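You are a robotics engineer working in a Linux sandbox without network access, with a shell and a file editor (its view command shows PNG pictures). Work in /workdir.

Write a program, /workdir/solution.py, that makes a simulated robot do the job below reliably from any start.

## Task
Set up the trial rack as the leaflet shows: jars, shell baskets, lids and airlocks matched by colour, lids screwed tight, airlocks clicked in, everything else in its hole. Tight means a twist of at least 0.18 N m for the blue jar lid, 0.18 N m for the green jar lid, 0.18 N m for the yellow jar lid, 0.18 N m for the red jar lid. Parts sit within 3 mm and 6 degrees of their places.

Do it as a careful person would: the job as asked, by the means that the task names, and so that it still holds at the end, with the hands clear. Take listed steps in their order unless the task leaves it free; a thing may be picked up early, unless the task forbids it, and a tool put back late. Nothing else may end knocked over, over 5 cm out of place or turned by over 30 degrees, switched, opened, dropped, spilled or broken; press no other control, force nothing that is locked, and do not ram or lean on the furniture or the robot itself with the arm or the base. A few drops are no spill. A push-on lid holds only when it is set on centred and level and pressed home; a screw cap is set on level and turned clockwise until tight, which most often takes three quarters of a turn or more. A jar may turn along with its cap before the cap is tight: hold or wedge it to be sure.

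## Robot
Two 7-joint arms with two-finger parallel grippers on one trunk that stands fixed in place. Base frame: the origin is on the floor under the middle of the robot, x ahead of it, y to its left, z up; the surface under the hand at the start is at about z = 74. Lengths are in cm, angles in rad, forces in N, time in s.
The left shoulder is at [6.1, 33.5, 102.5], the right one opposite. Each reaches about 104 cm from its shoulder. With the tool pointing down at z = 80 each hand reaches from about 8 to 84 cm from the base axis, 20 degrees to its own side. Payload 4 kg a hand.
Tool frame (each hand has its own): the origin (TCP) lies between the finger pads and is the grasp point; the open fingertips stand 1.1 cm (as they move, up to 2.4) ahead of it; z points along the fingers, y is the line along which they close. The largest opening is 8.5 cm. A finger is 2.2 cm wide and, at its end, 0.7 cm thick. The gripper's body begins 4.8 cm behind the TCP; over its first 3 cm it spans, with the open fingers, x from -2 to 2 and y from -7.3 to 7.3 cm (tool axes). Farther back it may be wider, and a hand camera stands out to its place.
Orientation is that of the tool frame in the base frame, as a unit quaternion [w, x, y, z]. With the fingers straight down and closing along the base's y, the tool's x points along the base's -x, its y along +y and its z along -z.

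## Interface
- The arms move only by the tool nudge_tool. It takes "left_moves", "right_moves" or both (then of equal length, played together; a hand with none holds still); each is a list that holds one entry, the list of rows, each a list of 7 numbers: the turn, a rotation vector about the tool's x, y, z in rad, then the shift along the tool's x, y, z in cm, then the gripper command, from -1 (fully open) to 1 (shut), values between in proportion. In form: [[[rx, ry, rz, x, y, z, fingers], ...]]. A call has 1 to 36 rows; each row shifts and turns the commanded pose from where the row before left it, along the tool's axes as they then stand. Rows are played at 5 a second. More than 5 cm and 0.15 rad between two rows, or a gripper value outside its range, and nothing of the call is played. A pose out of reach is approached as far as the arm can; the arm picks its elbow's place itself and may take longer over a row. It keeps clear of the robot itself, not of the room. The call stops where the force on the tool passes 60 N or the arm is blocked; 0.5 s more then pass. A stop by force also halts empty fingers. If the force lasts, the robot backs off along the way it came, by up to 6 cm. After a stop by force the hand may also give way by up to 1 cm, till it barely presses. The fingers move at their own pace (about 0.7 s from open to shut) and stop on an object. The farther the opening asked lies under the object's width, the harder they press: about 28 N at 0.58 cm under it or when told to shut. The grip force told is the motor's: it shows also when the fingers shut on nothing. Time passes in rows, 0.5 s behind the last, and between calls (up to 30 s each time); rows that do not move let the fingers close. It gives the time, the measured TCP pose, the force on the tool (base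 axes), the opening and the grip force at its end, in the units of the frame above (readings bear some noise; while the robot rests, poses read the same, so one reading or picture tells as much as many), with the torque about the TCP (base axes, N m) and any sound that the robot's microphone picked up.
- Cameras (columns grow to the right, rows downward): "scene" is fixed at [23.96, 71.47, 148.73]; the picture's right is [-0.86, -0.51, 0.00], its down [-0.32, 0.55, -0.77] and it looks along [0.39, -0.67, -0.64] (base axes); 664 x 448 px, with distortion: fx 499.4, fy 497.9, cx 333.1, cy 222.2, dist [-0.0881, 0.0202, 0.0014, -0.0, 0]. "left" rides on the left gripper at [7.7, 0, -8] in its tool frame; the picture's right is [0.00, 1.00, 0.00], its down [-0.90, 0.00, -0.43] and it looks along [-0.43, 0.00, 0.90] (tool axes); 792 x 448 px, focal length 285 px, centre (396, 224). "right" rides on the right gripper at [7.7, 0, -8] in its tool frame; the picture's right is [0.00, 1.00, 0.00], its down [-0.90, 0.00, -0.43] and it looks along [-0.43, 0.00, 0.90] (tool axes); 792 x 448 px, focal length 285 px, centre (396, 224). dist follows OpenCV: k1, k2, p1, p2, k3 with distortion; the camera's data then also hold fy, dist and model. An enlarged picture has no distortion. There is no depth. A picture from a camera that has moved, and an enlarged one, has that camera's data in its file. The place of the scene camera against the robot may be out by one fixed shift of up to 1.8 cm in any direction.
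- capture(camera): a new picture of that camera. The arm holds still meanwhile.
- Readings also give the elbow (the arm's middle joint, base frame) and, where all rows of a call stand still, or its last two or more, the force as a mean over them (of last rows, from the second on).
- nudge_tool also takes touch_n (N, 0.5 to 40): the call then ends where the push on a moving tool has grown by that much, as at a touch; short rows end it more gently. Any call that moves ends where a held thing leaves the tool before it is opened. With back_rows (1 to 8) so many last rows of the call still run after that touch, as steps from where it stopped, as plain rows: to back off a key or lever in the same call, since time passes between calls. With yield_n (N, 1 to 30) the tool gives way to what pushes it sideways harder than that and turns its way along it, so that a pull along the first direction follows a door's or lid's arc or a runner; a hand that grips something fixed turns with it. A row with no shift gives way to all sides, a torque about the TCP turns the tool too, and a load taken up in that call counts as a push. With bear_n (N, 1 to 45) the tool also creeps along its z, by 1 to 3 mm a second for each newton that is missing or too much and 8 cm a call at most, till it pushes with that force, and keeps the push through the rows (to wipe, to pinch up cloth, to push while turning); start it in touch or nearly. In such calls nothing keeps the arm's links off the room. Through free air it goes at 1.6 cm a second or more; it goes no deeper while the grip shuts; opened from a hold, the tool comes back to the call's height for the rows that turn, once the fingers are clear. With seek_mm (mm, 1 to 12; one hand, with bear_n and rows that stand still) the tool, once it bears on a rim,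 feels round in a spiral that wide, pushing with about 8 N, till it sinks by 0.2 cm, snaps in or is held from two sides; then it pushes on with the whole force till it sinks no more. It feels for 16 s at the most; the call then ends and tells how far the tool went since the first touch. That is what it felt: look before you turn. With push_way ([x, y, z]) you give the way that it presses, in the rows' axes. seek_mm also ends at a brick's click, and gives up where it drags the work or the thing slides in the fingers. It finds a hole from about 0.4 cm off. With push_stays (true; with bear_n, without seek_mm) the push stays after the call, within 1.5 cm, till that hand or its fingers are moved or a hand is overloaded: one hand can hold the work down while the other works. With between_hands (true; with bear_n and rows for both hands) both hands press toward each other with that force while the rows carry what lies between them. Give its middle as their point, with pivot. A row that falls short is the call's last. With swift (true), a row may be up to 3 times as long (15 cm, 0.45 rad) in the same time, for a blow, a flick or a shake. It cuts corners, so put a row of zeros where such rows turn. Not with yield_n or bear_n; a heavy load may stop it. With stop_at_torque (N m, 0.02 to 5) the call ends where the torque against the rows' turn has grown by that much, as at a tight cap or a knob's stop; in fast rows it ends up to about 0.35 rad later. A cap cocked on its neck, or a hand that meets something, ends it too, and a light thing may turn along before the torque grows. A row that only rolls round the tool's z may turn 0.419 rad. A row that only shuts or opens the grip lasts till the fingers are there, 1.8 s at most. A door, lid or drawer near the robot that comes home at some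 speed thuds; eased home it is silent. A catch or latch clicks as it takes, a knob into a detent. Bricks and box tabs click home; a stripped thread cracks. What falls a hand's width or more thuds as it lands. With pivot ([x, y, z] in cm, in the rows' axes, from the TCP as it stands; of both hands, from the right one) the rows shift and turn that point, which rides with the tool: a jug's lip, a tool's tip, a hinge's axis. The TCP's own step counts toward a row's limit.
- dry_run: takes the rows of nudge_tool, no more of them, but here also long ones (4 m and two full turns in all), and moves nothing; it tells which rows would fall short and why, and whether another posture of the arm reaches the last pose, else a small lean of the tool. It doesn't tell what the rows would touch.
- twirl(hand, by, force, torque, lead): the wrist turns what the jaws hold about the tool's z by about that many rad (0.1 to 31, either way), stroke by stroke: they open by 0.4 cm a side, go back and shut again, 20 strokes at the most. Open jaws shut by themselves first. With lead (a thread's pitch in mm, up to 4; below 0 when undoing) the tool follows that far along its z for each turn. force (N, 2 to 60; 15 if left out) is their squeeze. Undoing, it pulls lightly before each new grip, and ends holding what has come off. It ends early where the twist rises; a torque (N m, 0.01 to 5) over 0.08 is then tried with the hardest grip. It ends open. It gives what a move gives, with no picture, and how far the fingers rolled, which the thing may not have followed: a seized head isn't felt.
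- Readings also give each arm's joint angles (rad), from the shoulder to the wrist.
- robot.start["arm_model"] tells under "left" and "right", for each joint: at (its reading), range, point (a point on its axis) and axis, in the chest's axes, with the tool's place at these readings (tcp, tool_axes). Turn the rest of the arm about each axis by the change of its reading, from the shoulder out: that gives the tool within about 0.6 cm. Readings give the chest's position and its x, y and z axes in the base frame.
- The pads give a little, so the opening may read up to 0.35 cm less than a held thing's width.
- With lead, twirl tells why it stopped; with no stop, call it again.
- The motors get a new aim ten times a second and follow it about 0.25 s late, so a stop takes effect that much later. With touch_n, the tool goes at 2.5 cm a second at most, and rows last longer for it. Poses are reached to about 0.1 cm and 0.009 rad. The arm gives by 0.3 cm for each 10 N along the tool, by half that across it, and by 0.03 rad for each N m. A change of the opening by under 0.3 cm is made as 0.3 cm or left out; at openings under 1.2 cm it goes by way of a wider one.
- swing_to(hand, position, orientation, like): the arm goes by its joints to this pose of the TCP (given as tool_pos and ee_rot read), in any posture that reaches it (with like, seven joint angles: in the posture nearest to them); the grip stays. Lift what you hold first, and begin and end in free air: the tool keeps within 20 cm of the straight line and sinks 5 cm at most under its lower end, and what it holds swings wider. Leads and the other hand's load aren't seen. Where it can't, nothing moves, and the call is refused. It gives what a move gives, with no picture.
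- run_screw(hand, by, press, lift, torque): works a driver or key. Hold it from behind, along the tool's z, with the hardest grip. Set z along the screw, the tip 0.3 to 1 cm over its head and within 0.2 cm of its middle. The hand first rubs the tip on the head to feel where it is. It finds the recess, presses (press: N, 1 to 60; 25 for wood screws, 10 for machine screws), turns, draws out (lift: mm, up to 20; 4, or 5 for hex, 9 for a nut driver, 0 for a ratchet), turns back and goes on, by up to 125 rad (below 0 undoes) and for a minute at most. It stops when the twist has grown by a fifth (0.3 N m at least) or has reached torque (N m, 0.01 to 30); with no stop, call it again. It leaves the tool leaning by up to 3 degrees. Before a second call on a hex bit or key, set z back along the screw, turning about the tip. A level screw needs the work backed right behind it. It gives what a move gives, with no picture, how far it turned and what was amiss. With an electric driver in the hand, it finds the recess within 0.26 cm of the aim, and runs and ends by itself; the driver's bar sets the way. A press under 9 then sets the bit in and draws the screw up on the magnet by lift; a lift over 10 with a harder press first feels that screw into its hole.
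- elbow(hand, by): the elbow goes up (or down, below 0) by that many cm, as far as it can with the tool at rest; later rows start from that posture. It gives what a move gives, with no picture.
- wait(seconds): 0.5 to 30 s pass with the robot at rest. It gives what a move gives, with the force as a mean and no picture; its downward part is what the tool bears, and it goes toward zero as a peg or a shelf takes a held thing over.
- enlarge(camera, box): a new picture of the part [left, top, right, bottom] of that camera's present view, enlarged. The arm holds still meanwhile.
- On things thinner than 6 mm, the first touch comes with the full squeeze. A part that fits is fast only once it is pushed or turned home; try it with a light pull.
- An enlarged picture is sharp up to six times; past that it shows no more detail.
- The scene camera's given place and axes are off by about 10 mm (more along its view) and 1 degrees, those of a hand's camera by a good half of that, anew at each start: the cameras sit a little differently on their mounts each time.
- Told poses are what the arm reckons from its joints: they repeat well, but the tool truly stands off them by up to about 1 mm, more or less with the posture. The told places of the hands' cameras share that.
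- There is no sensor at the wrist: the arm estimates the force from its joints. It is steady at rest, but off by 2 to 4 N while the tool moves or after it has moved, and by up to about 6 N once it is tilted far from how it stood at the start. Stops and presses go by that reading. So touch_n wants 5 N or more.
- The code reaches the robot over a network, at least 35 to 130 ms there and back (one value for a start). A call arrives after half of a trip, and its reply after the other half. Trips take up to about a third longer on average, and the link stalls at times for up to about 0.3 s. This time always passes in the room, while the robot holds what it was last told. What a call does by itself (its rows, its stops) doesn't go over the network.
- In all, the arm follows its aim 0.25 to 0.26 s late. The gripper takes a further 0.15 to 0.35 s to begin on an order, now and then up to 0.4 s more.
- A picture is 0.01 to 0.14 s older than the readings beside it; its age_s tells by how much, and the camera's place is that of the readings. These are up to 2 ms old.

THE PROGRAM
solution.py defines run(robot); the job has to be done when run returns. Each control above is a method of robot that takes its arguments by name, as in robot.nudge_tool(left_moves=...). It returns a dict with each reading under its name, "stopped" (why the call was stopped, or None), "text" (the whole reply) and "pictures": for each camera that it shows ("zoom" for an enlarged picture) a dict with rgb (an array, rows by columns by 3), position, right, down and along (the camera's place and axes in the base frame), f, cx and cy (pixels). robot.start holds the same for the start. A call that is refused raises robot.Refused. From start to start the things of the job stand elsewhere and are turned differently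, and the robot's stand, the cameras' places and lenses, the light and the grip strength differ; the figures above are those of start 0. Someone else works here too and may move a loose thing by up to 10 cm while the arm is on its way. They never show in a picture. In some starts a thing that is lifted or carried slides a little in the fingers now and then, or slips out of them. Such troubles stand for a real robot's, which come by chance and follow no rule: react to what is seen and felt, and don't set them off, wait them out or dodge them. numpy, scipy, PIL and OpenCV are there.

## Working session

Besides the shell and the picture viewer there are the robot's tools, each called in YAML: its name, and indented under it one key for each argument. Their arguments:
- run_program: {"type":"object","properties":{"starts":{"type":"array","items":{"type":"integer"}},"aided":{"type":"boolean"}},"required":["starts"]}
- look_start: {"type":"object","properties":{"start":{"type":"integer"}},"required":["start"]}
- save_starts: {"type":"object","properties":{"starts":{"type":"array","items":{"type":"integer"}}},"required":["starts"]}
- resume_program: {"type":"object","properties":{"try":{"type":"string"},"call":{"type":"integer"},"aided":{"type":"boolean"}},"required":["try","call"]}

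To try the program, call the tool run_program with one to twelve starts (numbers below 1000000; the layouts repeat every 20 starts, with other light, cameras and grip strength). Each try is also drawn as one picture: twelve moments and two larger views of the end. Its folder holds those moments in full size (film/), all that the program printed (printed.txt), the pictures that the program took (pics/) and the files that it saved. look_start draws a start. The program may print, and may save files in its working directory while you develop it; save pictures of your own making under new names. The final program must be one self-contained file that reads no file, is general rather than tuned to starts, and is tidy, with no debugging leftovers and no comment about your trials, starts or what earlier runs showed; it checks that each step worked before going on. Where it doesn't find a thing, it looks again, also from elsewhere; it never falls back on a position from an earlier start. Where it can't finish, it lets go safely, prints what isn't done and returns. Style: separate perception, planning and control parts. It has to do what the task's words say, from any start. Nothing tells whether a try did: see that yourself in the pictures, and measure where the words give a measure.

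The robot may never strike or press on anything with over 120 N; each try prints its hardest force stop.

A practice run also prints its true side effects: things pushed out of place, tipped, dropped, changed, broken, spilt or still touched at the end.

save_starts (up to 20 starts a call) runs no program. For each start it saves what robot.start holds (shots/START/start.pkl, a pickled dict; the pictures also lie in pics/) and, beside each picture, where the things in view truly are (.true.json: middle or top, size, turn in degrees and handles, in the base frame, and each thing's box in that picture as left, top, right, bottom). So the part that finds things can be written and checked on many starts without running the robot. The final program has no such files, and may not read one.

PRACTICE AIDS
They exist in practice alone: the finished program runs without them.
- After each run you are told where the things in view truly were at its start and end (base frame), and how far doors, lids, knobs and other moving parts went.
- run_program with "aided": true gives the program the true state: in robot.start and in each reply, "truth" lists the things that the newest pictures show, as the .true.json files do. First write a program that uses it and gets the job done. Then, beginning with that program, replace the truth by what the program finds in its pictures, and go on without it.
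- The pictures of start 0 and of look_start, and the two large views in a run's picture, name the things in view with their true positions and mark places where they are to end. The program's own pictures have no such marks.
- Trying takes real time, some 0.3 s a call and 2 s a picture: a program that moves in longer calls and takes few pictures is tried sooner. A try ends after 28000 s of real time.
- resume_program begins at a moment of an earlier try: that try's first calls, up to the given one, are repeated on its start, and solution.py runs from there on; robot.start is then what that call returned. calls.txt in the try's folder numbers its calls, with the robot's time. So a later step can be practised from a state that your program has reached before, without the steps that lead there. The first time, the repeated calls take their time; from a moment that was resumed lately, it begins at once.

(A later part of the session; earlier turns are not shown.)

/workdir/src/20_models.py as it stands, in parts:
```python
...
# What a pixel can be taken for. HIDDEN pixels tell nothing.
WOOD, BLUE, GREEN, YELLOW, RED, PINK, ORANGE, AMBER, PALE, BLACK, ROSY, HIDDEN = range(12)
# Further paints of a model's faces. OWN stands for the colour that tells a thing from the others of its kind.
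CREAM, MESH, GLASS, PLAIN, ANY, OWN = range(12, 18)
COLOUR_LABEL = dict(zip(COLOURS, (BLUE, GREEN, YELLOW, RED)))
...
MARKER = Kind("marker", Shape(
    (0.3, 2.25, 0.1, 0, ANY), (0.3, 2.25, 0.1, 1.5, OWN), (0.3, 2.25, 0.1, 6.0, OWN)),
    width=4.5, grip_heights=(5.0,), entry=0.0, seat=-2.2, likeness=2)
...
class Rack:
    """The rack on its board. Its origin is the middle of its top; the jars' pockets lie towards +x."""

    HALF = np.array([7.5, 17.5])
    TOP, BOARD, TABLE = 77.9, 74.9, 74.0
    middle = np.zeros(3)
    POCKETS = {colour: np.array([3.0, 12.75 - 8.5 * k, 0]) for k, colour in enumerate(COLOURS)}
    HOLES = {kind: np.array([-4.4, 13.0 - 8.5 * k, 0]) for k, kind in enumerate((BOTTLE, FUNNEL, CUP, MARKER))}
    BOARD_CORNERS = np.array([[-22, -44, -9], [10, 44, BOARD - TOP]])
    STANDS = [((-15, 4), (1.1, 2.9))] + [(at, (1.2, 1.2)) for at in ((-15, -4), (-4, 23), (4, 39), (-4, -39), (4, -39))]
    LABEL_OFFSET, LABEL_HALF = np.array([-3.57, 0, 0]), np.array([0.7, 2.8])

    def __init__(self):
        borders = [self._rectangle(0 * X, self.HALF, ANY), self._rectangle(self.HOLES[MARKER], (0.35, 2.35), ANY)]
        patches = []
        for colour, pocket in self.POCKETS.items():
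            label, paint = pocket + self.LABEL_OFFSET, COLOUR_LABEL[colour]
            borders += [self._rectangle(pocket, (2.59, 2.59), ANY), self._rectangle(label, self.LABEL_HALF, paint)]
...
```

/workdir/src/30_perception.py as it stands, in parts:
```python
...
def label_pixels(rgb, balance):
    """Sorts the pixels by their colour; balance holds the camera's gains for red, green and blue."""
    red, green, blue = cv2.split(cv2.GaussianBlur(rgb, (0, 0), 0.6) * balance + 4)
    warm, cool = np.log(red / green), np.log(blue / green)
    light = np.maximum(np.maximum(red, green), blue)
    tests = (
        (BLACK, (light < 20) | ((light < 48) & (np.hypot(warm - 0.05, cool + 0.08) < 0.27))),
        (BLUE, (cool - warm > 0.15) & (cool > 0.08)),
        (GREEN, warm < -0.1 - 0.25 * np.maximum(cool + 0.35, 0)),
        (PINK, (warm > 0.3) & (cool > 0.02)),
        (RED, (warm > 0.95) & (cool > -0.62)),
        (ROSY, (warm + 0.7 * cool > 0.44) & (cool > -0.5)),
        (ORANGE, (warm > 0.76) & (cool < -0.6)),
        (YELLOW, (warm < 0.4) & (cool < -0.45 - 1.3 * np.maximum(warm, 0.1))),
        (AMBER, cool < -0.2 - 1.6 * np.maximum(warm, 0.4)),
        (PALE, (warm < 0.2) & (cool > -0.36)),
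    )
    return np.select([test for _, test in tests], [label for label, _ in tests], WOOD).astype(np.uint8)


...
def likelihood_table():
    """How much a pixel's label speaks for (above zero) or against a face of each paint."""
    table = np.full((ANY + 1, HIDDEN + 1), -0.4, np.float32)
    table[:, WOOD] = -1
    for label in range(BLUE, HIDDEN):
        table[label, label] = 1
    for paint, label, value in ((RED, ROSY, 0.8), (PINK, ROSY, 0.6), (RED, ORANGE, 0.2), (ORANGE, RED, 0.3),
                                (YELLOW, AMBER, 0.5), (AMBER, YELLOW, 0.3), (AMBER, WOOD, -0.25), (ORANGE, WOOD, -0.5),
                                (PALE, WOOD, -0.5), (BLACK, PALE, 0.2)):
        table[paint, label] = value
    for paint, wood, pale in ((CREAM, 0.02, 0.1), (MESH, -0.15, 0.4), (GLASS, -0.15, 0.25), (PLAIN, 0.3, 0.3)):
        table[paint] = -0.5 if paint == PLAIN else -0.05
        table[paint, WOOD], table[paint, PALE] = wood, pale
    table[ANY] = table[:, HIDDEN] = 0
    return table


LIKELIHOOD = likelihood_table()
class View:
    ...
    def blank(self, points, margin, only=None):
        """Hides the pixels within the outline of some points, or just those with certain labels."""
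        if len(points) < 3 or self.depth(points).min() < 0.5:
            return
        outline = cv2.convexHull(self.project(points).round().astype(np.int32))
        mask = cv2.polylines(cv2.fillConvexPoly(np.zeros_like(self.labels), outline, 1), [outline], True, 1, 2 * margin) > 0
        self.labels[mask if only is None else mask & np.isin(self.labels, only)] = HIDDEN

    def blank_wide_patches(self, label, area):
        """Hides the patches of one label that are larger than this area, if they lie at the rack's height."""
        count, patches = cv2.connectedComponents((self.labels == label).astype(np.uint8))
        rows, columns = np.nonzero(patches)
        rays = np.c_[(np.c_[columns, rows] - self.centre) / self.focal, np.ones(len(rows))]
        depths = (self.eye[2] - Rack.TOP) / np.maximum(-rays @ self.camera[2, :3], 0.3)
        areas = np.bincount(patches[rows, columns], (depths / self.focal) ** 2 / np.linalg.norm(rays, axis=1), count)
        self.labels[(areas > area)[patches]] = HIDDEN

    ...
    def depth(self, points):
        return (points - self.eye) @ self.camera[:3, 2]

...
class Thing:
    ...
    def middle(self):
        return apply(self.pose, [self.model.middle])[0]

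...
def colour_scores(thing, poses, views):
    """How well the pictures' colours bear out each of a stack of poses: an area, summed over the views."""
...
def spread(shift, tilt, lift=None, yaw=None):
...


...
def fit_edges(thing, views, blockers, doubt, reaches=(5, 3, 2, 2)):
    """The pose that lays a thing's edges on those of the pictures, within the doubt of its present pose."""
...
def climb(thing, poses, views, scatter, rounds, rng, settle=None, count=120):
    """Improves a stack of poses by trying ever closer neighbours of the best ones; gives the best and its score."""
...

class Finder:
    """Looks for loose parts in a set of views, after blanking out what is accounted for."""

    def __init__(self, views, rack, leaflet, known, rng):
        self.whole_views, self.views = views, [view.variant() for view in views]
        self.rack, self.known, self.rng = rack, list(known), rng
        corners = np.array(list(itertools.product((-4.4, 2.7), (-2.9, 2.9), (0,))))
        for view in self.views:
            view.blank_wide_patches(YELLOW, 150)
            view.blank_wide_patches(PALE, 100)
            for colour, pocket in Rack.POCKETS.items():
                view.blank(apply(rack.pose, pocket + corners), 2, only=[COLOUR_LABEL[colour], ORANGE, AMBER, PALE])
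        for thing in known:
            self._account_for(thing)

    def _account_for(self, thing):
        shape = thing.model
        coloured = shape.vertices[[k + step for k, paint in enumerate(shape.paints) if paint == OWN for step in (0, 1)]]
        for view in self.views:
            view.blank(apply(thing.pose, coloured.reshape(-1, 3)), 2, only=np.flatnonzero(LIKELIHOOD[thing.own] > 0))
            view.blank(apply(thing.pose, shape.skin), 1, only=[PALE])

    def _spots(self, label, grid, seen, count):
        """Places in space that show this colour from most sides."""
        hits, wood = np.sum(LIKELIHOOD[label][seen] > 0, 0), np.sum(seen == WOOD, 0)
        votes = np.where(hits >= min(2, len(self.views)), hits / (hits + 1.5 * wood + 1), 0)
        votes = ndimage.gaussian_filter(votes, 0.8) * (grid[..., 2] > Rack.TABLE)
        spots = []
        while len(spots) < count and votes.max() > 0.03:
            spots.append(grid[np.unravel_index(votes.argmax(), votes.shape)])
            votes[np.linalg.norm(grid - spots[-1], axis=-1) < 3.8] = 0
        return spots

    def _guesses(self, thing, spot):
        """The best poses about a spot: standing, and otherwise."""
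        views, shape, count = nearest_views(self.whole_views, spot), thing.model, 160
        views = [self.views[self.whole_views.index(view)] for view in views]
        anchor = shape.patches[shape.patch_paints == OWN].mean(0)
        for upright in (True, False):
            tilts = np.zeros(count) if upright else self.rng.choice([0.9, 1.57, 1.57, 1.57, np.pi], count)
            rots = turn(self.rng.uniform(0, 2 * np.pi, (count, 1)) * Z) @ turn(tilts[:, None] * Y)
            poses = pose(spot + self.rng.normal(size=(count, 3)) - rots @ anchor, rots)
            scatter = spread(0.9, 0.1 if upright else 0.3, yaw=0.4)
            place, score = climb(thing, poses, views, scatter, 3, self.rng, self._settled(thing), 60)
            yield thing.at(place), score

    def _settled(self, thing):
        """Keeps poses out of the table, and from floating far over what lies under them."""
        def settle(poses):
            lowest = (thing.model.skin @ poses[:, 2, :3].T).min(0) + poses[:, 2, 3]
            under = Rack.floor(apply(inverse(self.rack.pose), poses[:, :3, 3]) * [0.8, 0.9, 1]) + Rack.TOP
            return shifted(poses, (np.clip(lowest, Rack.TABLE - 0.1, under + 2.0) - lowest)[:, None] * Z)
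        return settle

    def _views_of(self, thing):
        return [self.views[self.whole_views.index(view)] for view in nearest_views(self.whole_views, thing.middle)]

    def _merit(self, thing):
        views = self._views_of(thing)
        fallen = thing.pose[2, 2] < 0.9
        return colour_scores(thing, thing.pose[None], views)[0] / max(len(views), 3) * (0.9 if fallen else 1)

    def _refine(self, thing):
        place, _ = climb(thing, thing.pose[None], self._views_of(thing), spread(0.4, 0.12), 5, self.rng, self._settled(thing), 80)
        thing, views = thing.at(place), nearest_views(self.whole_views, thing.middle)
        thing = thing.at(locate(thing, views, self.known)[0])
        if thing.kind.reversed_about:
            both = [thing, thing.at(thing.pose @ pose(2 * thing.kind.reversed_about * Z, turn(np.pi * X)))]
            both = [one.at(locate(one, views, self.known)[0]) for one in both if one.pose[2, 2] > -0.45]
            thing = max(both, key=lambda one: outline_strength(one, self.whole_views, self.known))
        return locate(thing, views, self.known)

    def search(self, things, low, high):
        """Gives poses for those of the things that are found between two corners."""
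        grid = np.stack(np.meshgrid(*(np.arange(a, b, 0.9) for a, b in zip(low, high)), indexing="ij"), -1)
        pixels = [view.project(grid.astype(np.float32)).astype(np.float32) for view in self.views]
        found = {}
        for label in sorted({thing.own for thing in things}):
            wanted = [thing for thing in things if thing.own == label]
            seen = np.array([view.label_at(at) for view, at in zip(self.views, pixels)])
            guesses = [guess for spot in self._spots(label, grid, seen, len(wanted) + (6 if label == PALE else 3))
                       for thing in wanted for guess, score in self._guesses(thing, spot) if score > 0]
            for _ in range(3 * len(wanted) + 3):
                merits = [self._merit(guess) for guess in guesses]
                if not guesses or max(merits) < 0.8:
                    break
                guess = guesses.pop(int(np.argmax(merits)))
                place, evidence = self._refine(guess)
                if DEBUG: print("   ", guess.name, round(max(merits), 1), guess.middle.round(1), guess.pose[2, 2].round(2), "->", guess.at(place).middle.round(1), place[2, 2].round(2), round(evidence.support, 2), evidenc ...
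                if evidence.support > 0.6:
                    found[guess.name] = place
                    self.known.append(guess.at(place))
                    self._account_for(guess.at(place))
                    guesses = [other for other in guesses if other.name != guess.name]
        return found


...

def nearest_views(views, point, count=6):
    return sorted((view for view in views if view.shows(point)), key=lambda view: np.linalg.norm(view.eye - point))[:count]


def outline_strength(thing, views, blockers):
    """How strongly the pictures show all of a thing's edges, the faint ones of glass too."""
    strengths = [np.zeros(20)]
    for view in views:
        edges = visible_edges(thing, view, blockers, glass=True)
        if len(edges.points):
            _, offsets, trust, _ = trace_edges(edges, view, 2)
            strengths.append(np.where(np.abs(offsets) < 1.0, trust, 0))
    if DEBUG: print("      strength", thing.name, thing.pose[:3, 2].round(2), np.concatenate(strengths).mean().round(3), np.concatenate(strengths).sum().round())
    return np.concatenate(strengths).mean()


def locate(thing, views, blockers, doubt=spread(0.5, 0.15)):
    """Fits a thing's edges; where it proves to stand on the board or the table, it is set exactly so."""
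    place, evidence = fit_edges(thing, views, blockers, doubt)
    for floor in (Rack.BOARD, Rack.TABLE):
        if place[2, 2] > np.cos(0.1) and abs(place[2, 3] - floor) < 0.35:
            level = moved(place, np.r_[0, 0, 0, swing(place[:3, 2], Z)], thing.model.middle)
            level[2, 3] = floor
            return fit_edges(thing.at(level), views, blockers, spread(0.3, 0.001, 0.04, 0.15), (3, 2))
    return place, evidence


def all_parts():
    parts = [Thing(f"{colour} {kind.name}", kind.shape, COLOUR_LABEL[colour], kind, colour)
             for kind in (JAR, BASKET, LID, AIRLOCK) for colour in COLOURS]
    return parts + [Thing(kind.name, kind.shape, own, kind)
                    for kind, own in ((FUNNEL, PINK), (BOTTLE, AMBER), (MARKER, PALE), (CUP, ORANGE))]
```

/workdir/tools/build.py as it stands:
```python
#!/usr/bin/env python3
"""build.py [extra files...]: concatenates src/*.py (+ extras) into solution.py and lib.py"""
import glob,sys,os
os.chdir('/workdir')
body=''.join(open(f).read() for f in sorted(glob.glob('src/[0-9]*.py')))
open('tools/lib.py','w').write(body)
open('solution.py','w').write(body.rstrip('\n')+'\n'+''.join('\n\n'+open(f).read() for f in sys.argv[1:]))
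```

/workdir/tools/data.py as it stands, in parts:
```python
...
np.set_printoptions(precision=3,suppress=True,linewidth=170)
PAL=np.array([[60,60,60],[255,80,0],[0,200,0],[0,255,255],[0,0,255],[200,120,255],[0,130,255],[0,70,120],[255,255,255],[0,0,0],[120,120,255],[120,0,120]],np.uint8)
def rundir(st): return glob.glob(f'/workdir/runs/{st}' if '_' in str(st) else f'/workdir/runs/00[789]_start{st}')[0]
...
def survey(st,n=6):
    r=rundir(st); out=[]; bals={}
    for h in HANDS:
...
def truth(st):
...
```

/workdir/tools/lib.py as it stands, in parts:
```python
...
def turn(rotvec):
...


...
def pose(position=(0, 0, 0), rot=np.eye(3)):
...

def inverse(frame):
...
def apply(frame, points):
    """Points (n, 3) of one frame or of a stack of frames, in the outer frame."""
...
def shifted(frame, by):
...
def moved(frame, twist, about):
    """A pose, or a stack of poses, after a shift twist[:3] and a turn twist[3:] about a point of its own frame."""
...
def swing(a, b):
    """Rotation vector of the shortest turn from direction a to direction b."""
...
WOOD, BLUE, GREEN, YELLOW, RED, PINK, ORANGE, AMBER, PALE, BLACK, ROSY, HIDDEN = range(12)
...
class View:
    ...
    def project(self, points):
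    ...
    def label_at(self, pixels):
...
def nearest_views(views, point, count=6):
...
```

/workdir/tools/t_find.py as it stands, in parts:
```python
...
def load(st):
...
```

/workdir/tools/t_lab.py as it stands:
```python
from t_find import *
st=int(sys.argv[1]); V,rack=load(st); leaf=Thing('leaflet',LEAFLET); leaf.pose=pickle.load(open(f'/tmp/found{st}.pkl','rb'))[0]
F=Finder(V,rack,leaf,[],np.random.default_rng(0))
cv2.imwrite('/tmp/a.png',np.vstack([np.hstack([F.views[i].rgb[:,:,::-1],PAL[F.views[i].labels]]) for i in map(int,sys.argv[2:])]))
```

View /tmp/a.png

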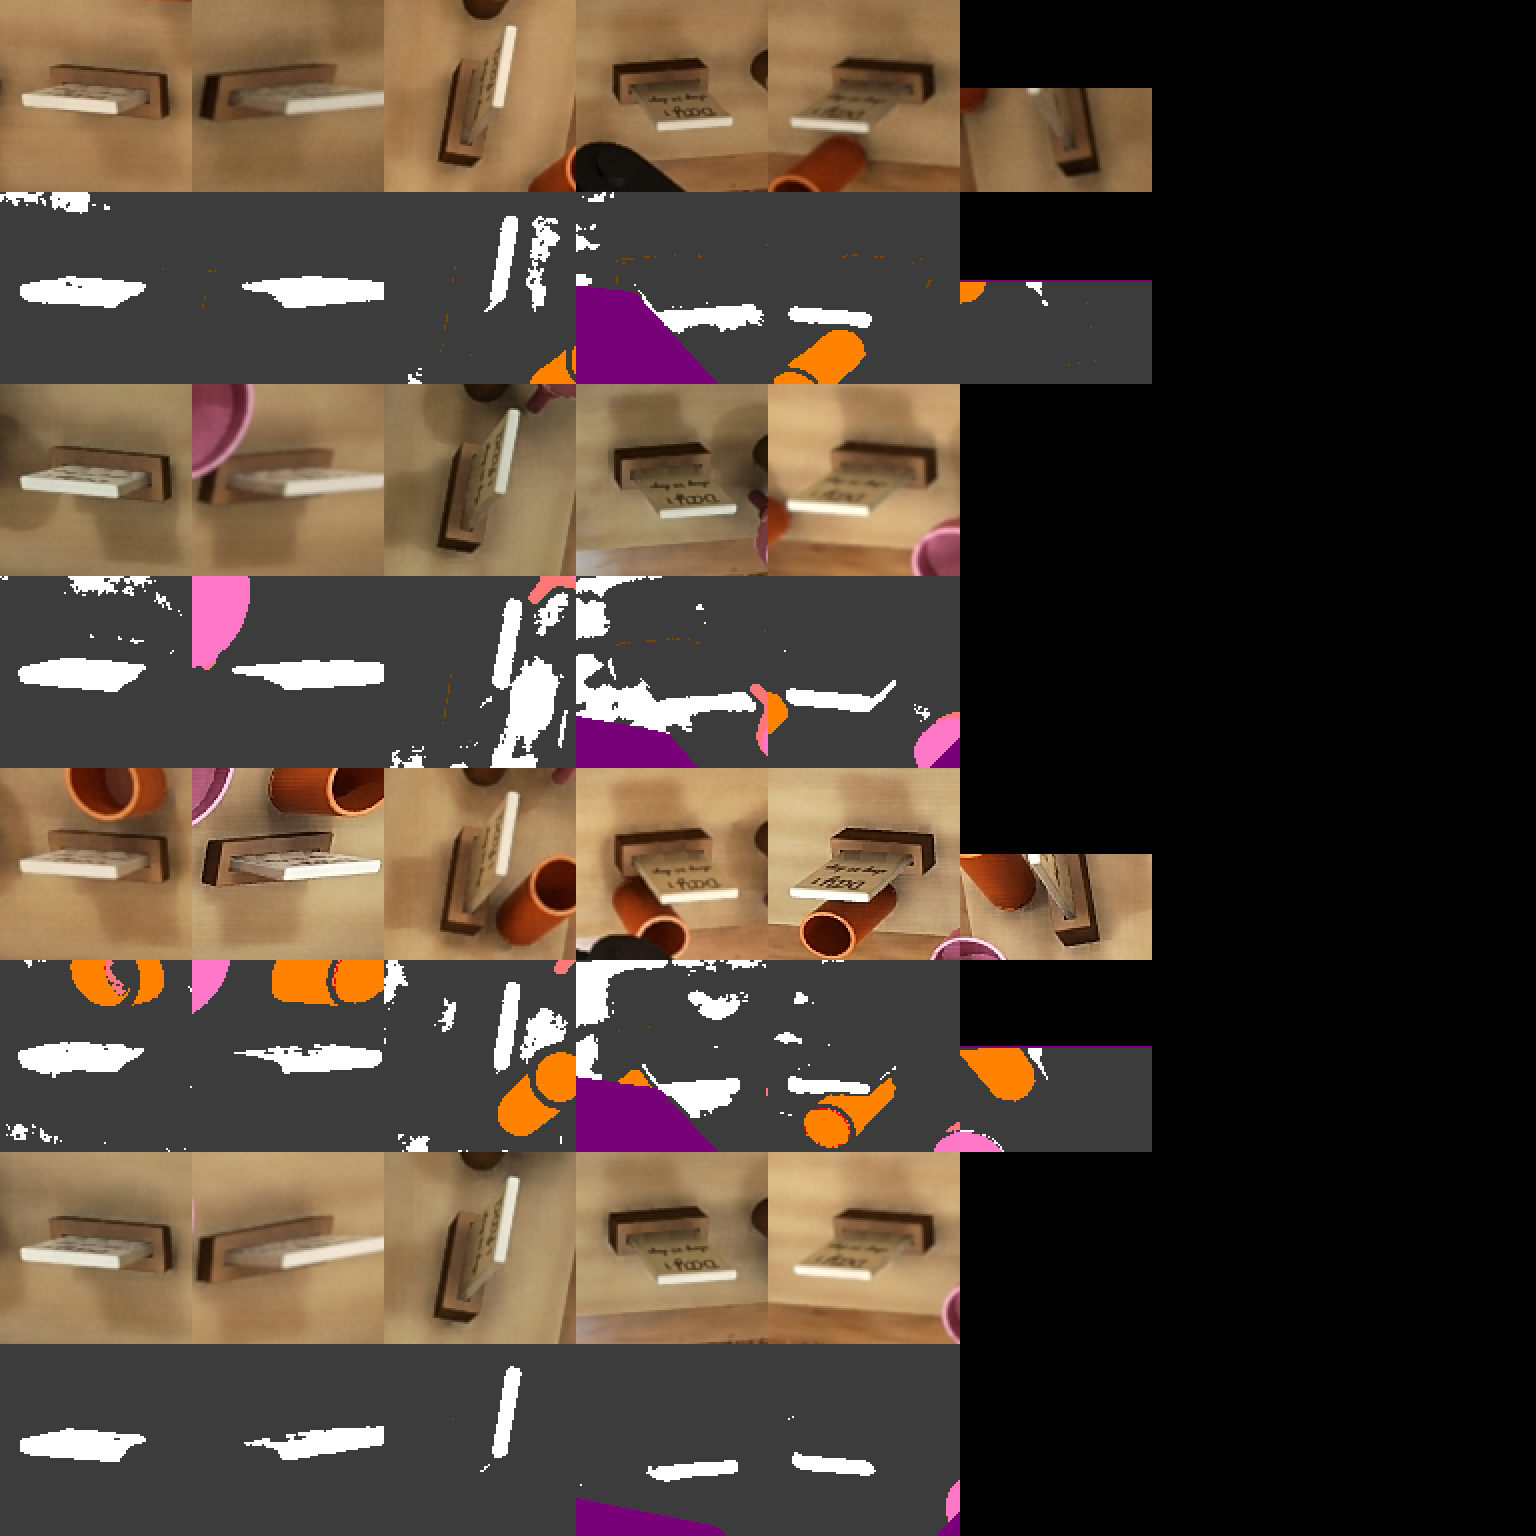

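```bash
cd /workdir/tools; export OMP_NUM_THREADS=1; cat > t_mk2.py <<'E'
from t_find import *
for st in range(20,40):
    V,rack=load(st); _,bal=survey(st); c=np.array(truth(st)['batch marker']['centre'])+[0,0,3]; a=[];b=[]
    for v in nearest_views(V,c,8):
        sm=cv2.GaussianBlur(v.rgb.astype(np.float32),(0,0),.6)*bal[v.hand]+4
        p=v.project(c+np.outer(np.linspace(-1.5,1.5,7),Y)).round().astype(int).clip(0,[791,447]); a.append(np.median(sm[p[:,1],p[:,0],2]))
        q=v.project(apply(rack.pose,np.random.uniform([-21,-40,-3],[-9,40,-3],(2000,3)))); q=q[v.label_at(q)==WOOD].round().astype(int)
        b.append(np.percentile(sm[q[:,1],q[:,0],2],99))
    print(st,np.round(a),np.round(b))
E
python3 t_mk2.py
```

```text
20 [225. 226. 232. 210. 229.] [114. 116. 119. 108. 121.]
21 [201. 203. 214. 200. 194.] [109. 107. 117. 107. 107.]
22 [223. 218. 218. 222.] [111. 110. 112. 114.]
23 [201. 199. 204. 181. 181.] [111. 108. 116. 100. 100.]
24 [168. 169. 172. 158.] [ 98. 100. 108.  99.]
25 [225. 198. 214. 207. 233.] [116. 105. 115. 112. 132.]
26 [213. 215. 222. 223. 200.] [106. 113. 119. 119. 113.]
27 [207. 204. 206. 203. 206.] [119. 104. 118. 117. 106.]
28 [216. 209. 208. 216.] [110. 106. 116. 116.]
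29 [224. 219. 224. 200.] [113. 110. 120. 106.]
30 [190. 217. 175. 195. 183.] [101. 113.  95. 101. 101.]
31 [176. 185. 178. 159. 173.] [101. 104. 104. 110. 112.]
32 [214. 216. 192. 206. 209.] [104. 110. 111. 106. 107.]
33 [207. 175. 198. 230. 180.] [119. 102. 114. 130. 104.]
34 [192. 197. 195. 197. 180.] [ 99. 102. 109. 108. 100.]
35 [223. 221. 234. 203. 239.] [112. 106. 122. 109. 123.]
36 [193. 173. 193. 194. 184.] [103.  96. 110. 111. 112.]
37 [192. 191. 186. 203. 168.] [111. 108. 115. 119. 103.]
38 [214. 201. 240. 195.] [109. 112. 124. 112.]
39 [229. 231. 222. 225. 219.] [115. 115. 117. 124. 122.]
```

```bash
cd /workdir && python3 - <<'E'
p='src/20_models.py'; s=open(p).read()
s=s.replace("WOOD, BLUE, GREEN, YELLOW, RED, PINK, ORANGE, AMBER, PALE, BLACK, ROSY, HIDDEN = range(12)","WOOD, BLUE, GREEN, YELLOW, RED, PINK, ORANGE, AMBER, PALE, WHITE, BLACK, ROSY, HIDDEN = range(13)")
s=s.replace("CREAM, MESH, GLASS, PLAIN, ANY, OWN = range(12, 18)","CREAM, MESH, GLASS, PLAIN, ANY, OWN = range(13, 19)")
s=s.replace("(0.3, 2.25, 0.1, 1.5, OWN), (0.3, 2.25, 0.1, 6.0, OWN)","(0.3, 2.25, 0.1, 1.5, CREAM), (0.3, 2.25, 0.1, 6.0, OWN)")
s=s.replace('''    STANDS = [((-15, 4), (1.1, 2.9))] +''','''    MARKER_STAND = np.array([-15, 4, BOARD - TOP])
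    STANDS = [(MARKER_STAND[:2], (1.1, 2.9))] +''')
open(p,'w').write(s)
p='src/30_perception.py'; s=open(p).read()
s=s.replace('''        (PALE, (warm < 0.2) & (cool > -0.36)),
''','''        (WHITE, (warm < 0.2) & (cool > -0.36) & (blue > 138)),
        (PALE, (warm < 0.2) & (cool > -0.36)),
''')
s=s.replace("(PALE, WOOD, -0.5), (BLACK, PALE, 0.2)):","(PALE, WOOD, -0.5), (PALE, WHITE, 1), (WHITE, PALE, 0), (BLACK, PALE, 0.2)):")
s=s.replace("table[paint, WOOD], table[paint, PALE] = wood, pale","table[paint, WOOD], table[paint, [PALE, WHITE]] = wood, pale")
s=s.replace("    table[ANY] = table[:, HIDDEN] = 0","    table[CREAM, WHITE] = 0.3\n    table[ANY] = table[:, HIDDEN] = 0")
s=s.replace('''        if len(points) < 3 or self.depth(points).min() < 0.5:
            return
        outline = cv2.convexHull(self.project(points).round().astype(np.int32))
''','''        local = (points - self.eye) @ self.camera[:3, :3]
        if local[:, 2].max() < 2:
            return
        outline = cv2.convexHull(self.pixels(np.maximum(local, [-np.inf, -np.inf, 0.4])).round().astype(np.int32))
''')
s=s.replace('''    def blank_wide_patches(self, label, area):
        """Hides the patches of one label that are larger than this area, if they lie at the rack's height."""
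        count, patches = cv2.connectedComponents((self.labels == label).astype(np.uint8))
''','''    def blank_wide_patches(self, labels, area):
        """Hides the patches of these labels that are larger than this area, if they lie at the rack's height."""
        count, patches = cv2.connectedComponents(np.isin(self.all_labels, labels).astype(np.uint8))
''')
s=s.replace("(MARKER, PALE)","(MARKER, WHITE)")
a=s.index("class Finder:"); b=s.index("def nearest_views(")
s=s[:a]+'''class Finder:
    """Looks for loose parts in a set of views, after blanking out what is accounted for."""

    GOOD_SUPPORT = 0.62

    def __init__(self, views, rack, leaflet, known, rng):
        self.views, self.rack, self.leaflet, self.rng = views, rack, leaflet, rng
        self.unexplained, self.known = {view: view.variant() for view in views}, []
        corners = np.array(list(itertools.product((-4.4, 2.7), (-2.9, 2.9), (0,))))
        for view in self.unexplained.values():
            view.blank_wide_patches([YELLOW], 150)
            view.blank_wide_patches([WHITE], 45)
            for colour, pocket in Rack.POCKETS.items():
                view.blank(apply(rack.pose, pocket + corners), 2, only=[COLOUR_LABEL[colour], ROSY, ORANGE, AMBER, WHITE])
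        for thing in known:
            self._account_for(thing)

    def _account_for(self, thing):
        shape = thing.model
        coloured = shape.vertices[[k + step for k, paint in enumerate(shape.paints) if paint == OWN for step in (0, 1)]]
        for view in self.unexplained.values():
            view.blank(apply(thing.pose, coloured.reshape(-1, 3)), 2, only=np.flatnonzero(LIKELIHOOD[thing.own] > 0))
            view.blank(apply(thing.pose, shape.skin), 1, only=[PALE, WHITE])
        self.known.append(thing)

    def _views_at(self, point):
        return [self.unexplained[view] for view in nearest_views(self.views, point)]

    def _votes(self, label, pixels):
        """For each point of a grid, how much the views agree that it shows this colour."""
        hits = misses = 0
        for view, at in zip(self.unexplained.values(), pixels):
            patches = cv2.morphologyEx((LIKELIHOOD[label] > 0.4)[view.labels].astype(np.uint8), cv2.MORPH_OPEN, np.ones((2, 2)))
            seen = view.variant(np.where(cv2.dilate(patches, np.ones((9, 9))), label, view.labels)).label_at(at)
            hits, misses = hits + (seen == label), misses + (seen == WOOD)
        return ndimage.gaussian_filter(np.where(hits >= min(2, len(self.views)), hits / (hits + 1.5 * misses + 1), 0), 0.7)

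    def _guesses(self, thing, spot):
        """The best poses about a spot, standing and otherwise, each with its score."""
        views, shape, count = self._views_at(spot), thing.model, 160
        anchor = shape.patches[shape.patch_paints == OWN].mean(0)
        for upright in (True, False):
            tilts = np.zeros(count) if upright else self.rng.choice([0.9, 1.57, 1.57, 1.57, np.pi], count)
            rots = turn(self.rng.uniform(0, 2 * np.pi, (count, 1)) * Z) @ turn(tilts[:, None] * Y)
            poses = pose(spot + self.rng.normal(size=(count, 3)) - rots @ anchor, rots)
            place, score = climb(thing, poses, views, spread(0.9, 0 if upright else 0.3, yaw=0.4), 4, self.rng,
                                 self._settled(thing), 60)
            yield score / max(len(views), 3), thing.at(place)

    def _settled(self, thing):
        """Keeps poses out of the table, and from floating far over what lies under them."""
        def settle(poses):
            lowest = (thing.model.skin @ poses[:, 2, :3].T).min(0) + poses[:, 2, 3]
            under = Rack.floor(apply(inverse(self.rack.pose), poses[:, :3, 3]) * [0.8, 0.9, 1]) + Rack.TOP
            return shifted(poses, (np.clip(lowest, Rack.TABLE - 0.1, under + 2.0) - lowest)[:, None] * Z)
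        return settle

    def _variants(self, thing):
        """Fitted poses that the colours alone can't tell from this one."""
        views = nearest_views(self.views, thing.middle)
        place, _ = climb(thing, thing.pose[None], self._views_at(thing.middle), spread(0.3, 0.1), 4, self.rng,
                         self._settled(thing), 80)
        places = [place]
        if thing.kind.reversed_about:
            places.append(place @ pose(2 * thing.kind.reversed_about * Z, turn(np.pi * X)))
            places = [place for place in places if place[2, 2] > -0.45]
        for place in places:
            yield thing.at(fit_edges(thing.at(place), views, self.known, spread(0.5, 0.15))[0])

    def _judge(self, thing):
        """Support for a pose by edges and colours, and the pose itself, stood exactly on the floor if that fits as well."""
        views = nearest_views(self.views, thing.middle)
        place, evidence = locate(thing, views, self.known)
        colours = colour_scores(thing, place[None], self._views_at(thing.middle))[0] / max(len(views), 3)
        merit = colours * evidence.support * outline_strength(thing.at(place), views, self.known) ** 2
        if DEBUG: print("   ", thing.name, thing.middle.round(1), thing.pose[2, 2].round(2), "->", thing.at(place).middle.round(1), place[2, 2].round(2), round(evidence.support, 2), evidence.fitting, colours.round(1), merit.round(2))
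        return merit * (evidence.support > self.GOOD_SUPPORT and colours > 1.2) * (1.1 if place[2, 2] > 0.9999 else 1), thing.at(place)

    def _identify(self, things, spot):
        guesses = sorted((guess for thing in things for guess in self._guesses(thing, spot)), key=lambda guess: -guess[0])
        verdicts = [self._judge(variant) for score, guess in guesses[:3] if score > max(0.8, 0.65 * guesses[0][0])
                    for variant in self._variants(guess)]
        merit, thing = max(verdicts, key=lambda verdict: verdict[0], default=(0, None))
        return thing if merit > 0 else None

    def confirm(self, thing):
        """The thing at its fitted pose, if it is about where its pose says."""
        merit, thing = self._judge(thing)
        if merit > 0:
            self._account_for(thing)
            return thing
        return None

    def search(self, things, low, high):
        """Gives poses for those of the things that are found between two corners."""
        grid = np.stack(np.meshgrid(*(np.arange(a, b, 0.9) for a, b in zip(low, high)), indexing="ij"), -1)
        pixels = [view.project(grid.astype(np.float32)).astype(np.float32) for view in self.views]
        room = grid[..., 2] > Rack.TABLE
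        if self.leaflet.pose is not None:
            on_sheet = (grid - self.leaflet.pose[:3, 3]) @ self.leaflet.pose[:3, :3]
            room &= (on_sheet[..., 0] < -1.2) | (np.abs(on_sheet[..., 1]) > 22.5)
        found = {}
        for label in sorted({thing.own for thing in things}):
            wanted, untried, misses = [thing for thing in things if thing.own == label], room.copy(), 0
            while wanted and misses < 4:
                votes = self._votes(label, pixels) * untried
                if votes.max() < 0.15:
                    break
                spot = grid[np.unravel_index(votes.argmax(), votes.shape)]
                if DEBUG: print("spot", label, spot.round(1), votes.max().round(2))
                untried &= np.linalg.norm(grid - spot, axis=-1) > 2.5
                thing = self._identify(wanted, spot)
                if thing:
                    found[thing.name] = thing.pose
                    wanted = [other for other in wanted if other.name != thing.name]
                    self._account_for(thing)
                misses += not thing
        return found


DEBUG = False


'''+s[b:]
s=s.replace('''    if DEBUG: print("      strength", thing.name, thing.pose[:3, 2].round(2), np.concatenate(strengths).mean().round(3), np.concatenate(strengths).sum().round())
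''','')
a=s.index("def locate("); b=s.index("def all_parts")
s=s[:a]+'''def locate(thing, views, blockers):
    """Fits a thing's edges; where it proves to stand on the board or the table, it is set exactly so."""
    place, evidence = fit_edges(thing, views, blockers, spread(0.4, 0.12), (3, 2))
    for floor in (Rack.BOARD, Rack.TABLE):
        if place[2, 2] > np.cos(0.2) and abs(place[2, 3] - floor) < 0.45:
            level = moved(place, np.r_[0, 0, 0, swing(place[:3, 2], Z)], 1.6 * thing.model.middle)
            level[2, 3] = floor
            level, level_evidence = fit_edges(thing.at(level), views, blockers, spread(0.3, 0.0005, 0.04, 0.15), (3, 2, 2))
            if level_evidence.support > evidence.support - 0.07:
                return level, level_evidence
    return place, evidence


'''+s[b:]
open(p,'w').write(s)
p='tools/data.py'; s=open(p).read()
s=s.replace("[255,255,255],[0,0,0],","[170,170,170],[255,255,255],[0,0,0],")
open(p,'w').write(s)
E
python3 tools/build.py; cd tools; export OMP_NUM_THREADS=1; (python3 t_find.py $(seq 20 29) > /tmp/o1 2>&1 & python3 t_find.py $(seq 30 39) > /tmp/o2 2>&1; wait); cat /tmp/o1 /tmp/o2
```

```text
20 0.5 13.2 leaf [24. 25.] med 0.04 (yellow airlock 3); marker e[ 32.8 -57.8  -2.2] tilt 84/0 dyaw 0
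21 0.6 12.5 leaf [29. 13.] med 0.08 marker e[ 32.2 -57.1  -1.6] tilt 85/0 dyaw 0
22 0.7 15.1 leaf [16. 15.] med 0.10 (yellow airlock 1); marker MISSING
23 0.5 15.5 leaf [27. 27.] med 0.11 red airlock MISSING; marker MISSING
24 0.6 15.0 leaf [28. 20.] med 0.14 marker MISSING
25 0.7 14.3 leaf [29. 20.] med 0.07 red jar e[17.5 33.  -0.4] tilt 84/0 dyaw 0; marker MISSING
26 0.8 16.1 leaf [22. 22.] med 0.12 red basket MISSING; marker MISSING
27 0.7 17.2 leaf [24. 27.] med 0.10 marker e[ 32.3 -63.2   0.3] tilt 146/0 dyaw 0
28 0.7 12.6 leaf [28. 18.] med 0.11 red jar e[19.3 28.1  0.1] tilt 71/0 dyaw 0; marker e[33.5 -7.9 -0.2] tilt 150/0 dyaw 0
29 0.6 15.0 leaf [27. 10.] med 0.08 marker e[ 15.7 -62.2  -0.9] tilt 55/0 dyaw 0
30 0.8 13.6 leaf [27. 13.] med 0.13 yellow jar e[ 0.2 -0.1  0. ] tilt 0/0 dyaw -0; green airlock e[ 0.2 -0.1  0. ] tilt 0/0 dyaw 0; marker e[32.8 -4.4 -2.4] tilt 94/0 dyaw 0
31 0.5 13.6 leaf [30. 18.] med 0.15 blue basket e[-0.2  0.  -0. ] tilt 0/0 dyaw 0; green airlock e[-0.3  0.   0. ] tilt 0/0 dyaw 0; marker e[ 32.4 -57.4  -1.5] tilt 100/0 dyaw 0
32 0.6 14.3 leaf [30. 15.] med 0.11 marker MISSING
33 0.5 13.8 leaf [23. 14.] med 0.16 (red airlock 90); marker e[ 16.2 -62.1  -0.6] tilt 44/0 dyaw 0
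34 0.6 13.6 leaf [33. 15.] med 0.08 red basket MISSING; (yellow airlock 3); marker e[ 31.3 -54.5  -0.9] tilt 51/0 dyaw 0
35 0.7 14.9 leaf [27. 24.] med 0.12 green airlock e[0.  0.2 0.3] tilt 89/88 dyaw 0; marker e[ 22.7 -58.1  -3. ] tilt 92/0 dyaw 0
36 0.8 16.8 leaf [29. 23.] med 0.09 red basket MISSING; (red lid 18); (red airlock 31); marker MISSING
37 0.6 14.9 leaf [22. 11.] med 0.09 marker MISSING
38 0.8 16.0 leaf [26. 26.] med 0.09 red airlock MISSING; marker e[ 32.2 -57.   -1.7] tilt 87/0 dyaw 0
39 0.8 14.7 leaf [19. 15.] med 0.06 (red airlock 48); marker MISSING
```

```bash
cd /workdir/tools; export OMP_NUM_THREADS=1; DEBUG=1 python3 t_find.py 25 26 | awk '/^spot 4/{p=1} /^spot [567]/{p=0} /^spot 9/{p=1} p' | cut -c1-170; python3 t_lab.py 26 1 3 7 
```

```text
spot 4 [34.7 16.1 77.2] 0.86
    red lid [35.5 16.7 76.8] 1.0 -> [35.5 16.7 76.8] 1.0 0.9 391 15.4 7.94
    red lid [35.5 16.7 76.1] -1.0 -> [35.5 16.7 76.1] -1.0 0.89 294 13.5 6.69
spot 4 [ 47.3 -46.   80.8] 0.83
    red airlock [ 47.3 -47.5  78.8] 0.71 -> [ 47.3 -47.5  78.8] 0.71 0.9 137 4.6 1.38
    red airlock [ 47.  -46.2  78. ] 0.99 -> [ 47.  -45.8  78. ] 1.0 0.88 190 4.2 1.53
spot 4 [72.5 -1.9 79.9] 0.79
    red basket [74.9 -4.5 79.1] -0.29 -> [74.9 -4.5 79.2] -0.32 0.42 26 2.3 0.06
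    red jar [75.5 -3.1 78.5] 0.09 -> [75.5 -3.  78.5] 0.1 0.63 79 1.4 0.06
    red jar [75.6 -2.4 78.6] -0.09 -> [75.6 -2.3 78.6] -0.1 0.6 64 0.1 0.0
spot 4 [ 57.2 -35.2  76.3] 0.78
    red basket [ 58.7 -36.   80.2] -0.78 -> [ 58.7 -36.1  80.1] -0.76 0.5 89 3.0 0.12
spot 4 [50.  26.  77.2] 0.76
    red basket [50.  26.  78.4] 1.0 -> [49.9 26.  78.5] 1.0 0.97 555 7.5 5.74
spot 9 [ 62.6 -57.7  74.5] 0.75
    marker [ 62.2 -59.6  74.8] -0.21 -> [ 62.2 -59.7  74.8] -0.23 0.46 228 3.6 0.06
    marker [ 59.2 -55.9  77. ] 1.0 -> [ 59.3 -55.8  77. ] 1.0 0.45 200 2.8 0.03
spot 9 [81.5 -7.3 76.3] 0.75
    marker [85.2 -5.8 74.8] -0.14 -> [85.2 -5.8 74.7] -0.12 0.23 69 2.5 0.01
    marker [79.9 -8.7 76.9] 0.99 -> [80.1 -8.6 77. ] 1.0 0.34 118 2.0 0.02
spot 9 [ 73.4 -69.4  74.5] 0.75
    marker [ 74.9 -69.4  74.8] 0.07 -> [ 74.5 -69.   75. ] 0.1 0.51 124 2.0 0.1
spot 9 [ 71.6 -65.8  77.2] 0.75
    marker [ 74.3 -67.9  75.9] -0.27 -> [ 74.2 -67.8  76.1] -0.22 0.55 143 2.2 0.14
    marker [ 70.7 -62.7  77.1] 1.0 -> [ 70.6 -62.6  77.2] 1.0 0.52 132 2.9 0.08
25 0.5 14.1 leaf [29. 20.] med 0.07 red jar e[17.5 33.  -0.4] tilt 84/0 dyaw 0; marker MISSING
spot 1 [ 60.5 -41.6  80.8] 0.84
    blue airlock [ 60.4 -41.8  78.1] 1.0 -> [ 60.4 -41.9  78. ] 1.0 0.9 209 6.0 2.88
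    blue airlock [ 61.4 -43.3  79. ] 0.64 -> [ 61.4 -43.3  79. ] 0.64 0.85 171 5.5 1.32
spot 1 [ 61.4 -28.1  78.1] 0.82
    blue jar [ 63.1 -28.1  78.8] 1.0 -> [ 63.1 -28.1  78.9] 1.0 0.96 217 5.7 2.4
    blue jar [ 63.1 -28.1  78.8] 1.0 -> [ 63.1 -28.1  78.9] 1.0 0.96 217 6.0 2.49
    blue basket [ 64.5 -28.2  78.2] -0.42 -> [ 64.5 -28.2  78.4] -0.46 0.67 137 5.5 0.85
spot 1 [74.  7. 79.] 0.82
    blue basket [76.   9.8 78.2] 0.16 -> [76.   9.8 78.3] 0.14 0.54 112 1.6 0.09
spot 1 [42.5 27.7 74.5] 0.82
    blue lid [41.7 27.7 76.6] 1.0 -> [41.7 27.7 76.8] 1.0 0.98 210 18.2 13.63
    blue lid [41.7 27.7 75.7] -1.0 -> [41.7 27.7 75.7] -1.0 0.95 186 14.4 9.35
spot 1 [74.9 19.6 80.8] 0.8
    blue basket [73.8 22.  79.1] 0.52 -> [73.8 22.  79.2] 0.51 0.54 97 2.1 0.11
spot 1 [57.8 48.4 76.3] 0.76
    blue basket [56.8 44.5 75.9] 0.09 -> [56.8 44.5 75.9] 0.09 0.96 121 9.9 6.64
spot 2 [74.9 16.9 79.9] 0.84
    green basket [76.5 19.8 78.7] 0.37 -> [76.4 19.9 78.8] 0.36 0.59 111 2.3 0.2
    green airlock [77.4 15.9 78.3] 0.68 -> [77.4 15.9 78.4] 0.66 0.63 108 0.6 0.06
spot 2 [ 46.1 -24.5  74.5] 0.83
    green lid [ 46.4 -23.6  76.8] 1.0 -> [ 46.4 -23.6  76.8] 1.0 0.99 500 20.3 16.71
    green lid [ 46.4 -23.6  76. ] -1.0 -> [ 46.4 -23.6  76. ] -1.0 0.98 360 17.5 13.86
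spot 2 [62.3 16.9 77.2] 0.81
    green jar [63.  18.  78.7] 1.0 -> [63.  18.  78.8] 1.0 0.95 201 4.9 2.18
    green jar [63.  18.  78.8] 1.0 -> [63.  18.  78.8] 1.0 0.95 201 5.1 2.29
    green basket [64.1 18.  79.6] -0.75 -> [64.1 18.  79.5] -0.73 0.68 160 5.1 0.66
spot 2 [66.8 38.5 79.9] 0.81
    green airlock [66.7 38.5 78. ] 1.0 -> [66.7 38.5 78. ] 1.0 0.94 178 4.8 2.55
    green airlock [67.7 39.9 78.5] 0.73 -> [67.7 39.9 78.4] 0.75 0.94 80 4.2 1.25
spot 2 [ 52.4 -37.1  79. ] 0.79
    green basket [ 52.4 -37.4  78.5] 1.0 -> [ 52.4 -37.5  78.5] 1.0 0.87 449 8.0 3.78
spot 3 [56.9 19.6 80.8] 0.87
    yellow airlock [56.7 19.9 77.9] 1.0 -> [56.7 19.9 78. ] 1.0 0.87 196 5.7 2.38
    yellow airlock [58.6 19.4 78.8] 0.6 -> [58.6 19.4 78.8] 0.61 0.81 187 4.6 0.75
spot 3 [ 54.2 -29.9  81.7] 0.8
    yellow basket [ 54.6 -28.1  78.5] 1.0 -> [ 54.6 -28.1  78.5] 1.0 0.97 539 8.1 6.53
spot 3 [ 38.9 -32.6  77.2] 0.79
    yellow lid [ 37.6 -33.4  76.8] 1.0 -> [ 37.6 -33.4  76.8] 1.0 0.98 316 18.1 14.59
    yellow lid [ 37.5 -33.4  76. ] -1.0 -> [ 37.5 -33.4  76. ] -1.0 0.95 234 15.6 10.77
spot 3 [75.8 15.1 79. ] 0.79
spot 3 [63.2 25.  78.1] 0.78
    yellow jar [64.2 27.1 78.8] 1.0 -> [64.2 27.1 78.9] 1.0 0.95 231 5.2 2.08
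    yellow jar [64.4 27.1 78.5] 1.0 -> [64.2 27.1 78.9] 1.0 0.96 234 5.0 2.0
spot 4 [42.5 14.2 76.3] 0.86
    red lid [42.1 15.3 76.7] 1.0 -> [42.1 15.3 76.7] 1.0 0.9 471 18.0 8.89
    red lid [42.1 15.3 75.9] -1.0 -> [42.1 15.3 75.9] -1.0 0.89 323 15.4 7.47
spot 4 [ 54.2 -47.   81.7] 0.83
    red airlock [ 54.5 -47.5  78.2] 1.0 -> [ 54.5 -47.5  78.2] 1.0 0.91 202 3.7 1.31
    red airlock [ 54.5 -49.   78.4] 0.81 -> [ 54.6 -49.   78.4] 0.82 0.86 108 5.0 1.21
spot 4 [74.9 12.4 79. ] 0.81
    red basket [77.  14.6 78.1] 0.2 -> [77.  14.6 78.1] 0.2 0.48 114 1.3 0.06
spot 4 [ 62.3 -35.3  77.2] 0.8
    red jar [ 63.2 -36.2  78.8] 1.0 -> [ 63.2 -36.1  78.9] 1.0 0.94 156 3.1 1.16
    red jar [ 63.2 -36.2  78.8] 1.0 -> [ 63.2 -36.1  78.9] 1.0 0.94 156 3.1 1.17
    red basket [ 64.6 -36.1  78.5] -0.52 -> [ 64.6 -36.1  78.6] -0.53 0.68 104 3.6 0.55
spot 4 [73.1 -2.  79.9] 0.79
    red basket [75.1 -4.9 78.3] 0.01 -> [75.1 -4.8 78.2] 0.01 0.47 48 2.8 0.13
spot 4 [44.3 -9.2 77.2] 0.76
spot 4 [74.  17.8 78.1] 0.73
spot 9 [76.7  7.9 81.7] 0.83
spot 9 [82.1 -5.6 77.2] 0.8
    marker [86.2 -4.  75.9] -0.29 -> [86.1 -4.  75.9] -0.28 0.58 262 1.6 0.1
    marker [81.1 -7.2 77.2] 1.0 -> [81.3 -7.2 77. ] 1.0 0.48 175 1.3 0.03
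spot 9 [78.5  9.7 79.9] 0.79
spot 9 [78.5  7.  79.9] 0.79
26 0.7 14.5 leaf [22. 22.] med 0.12 red basket MISSING; marker MISSING
```

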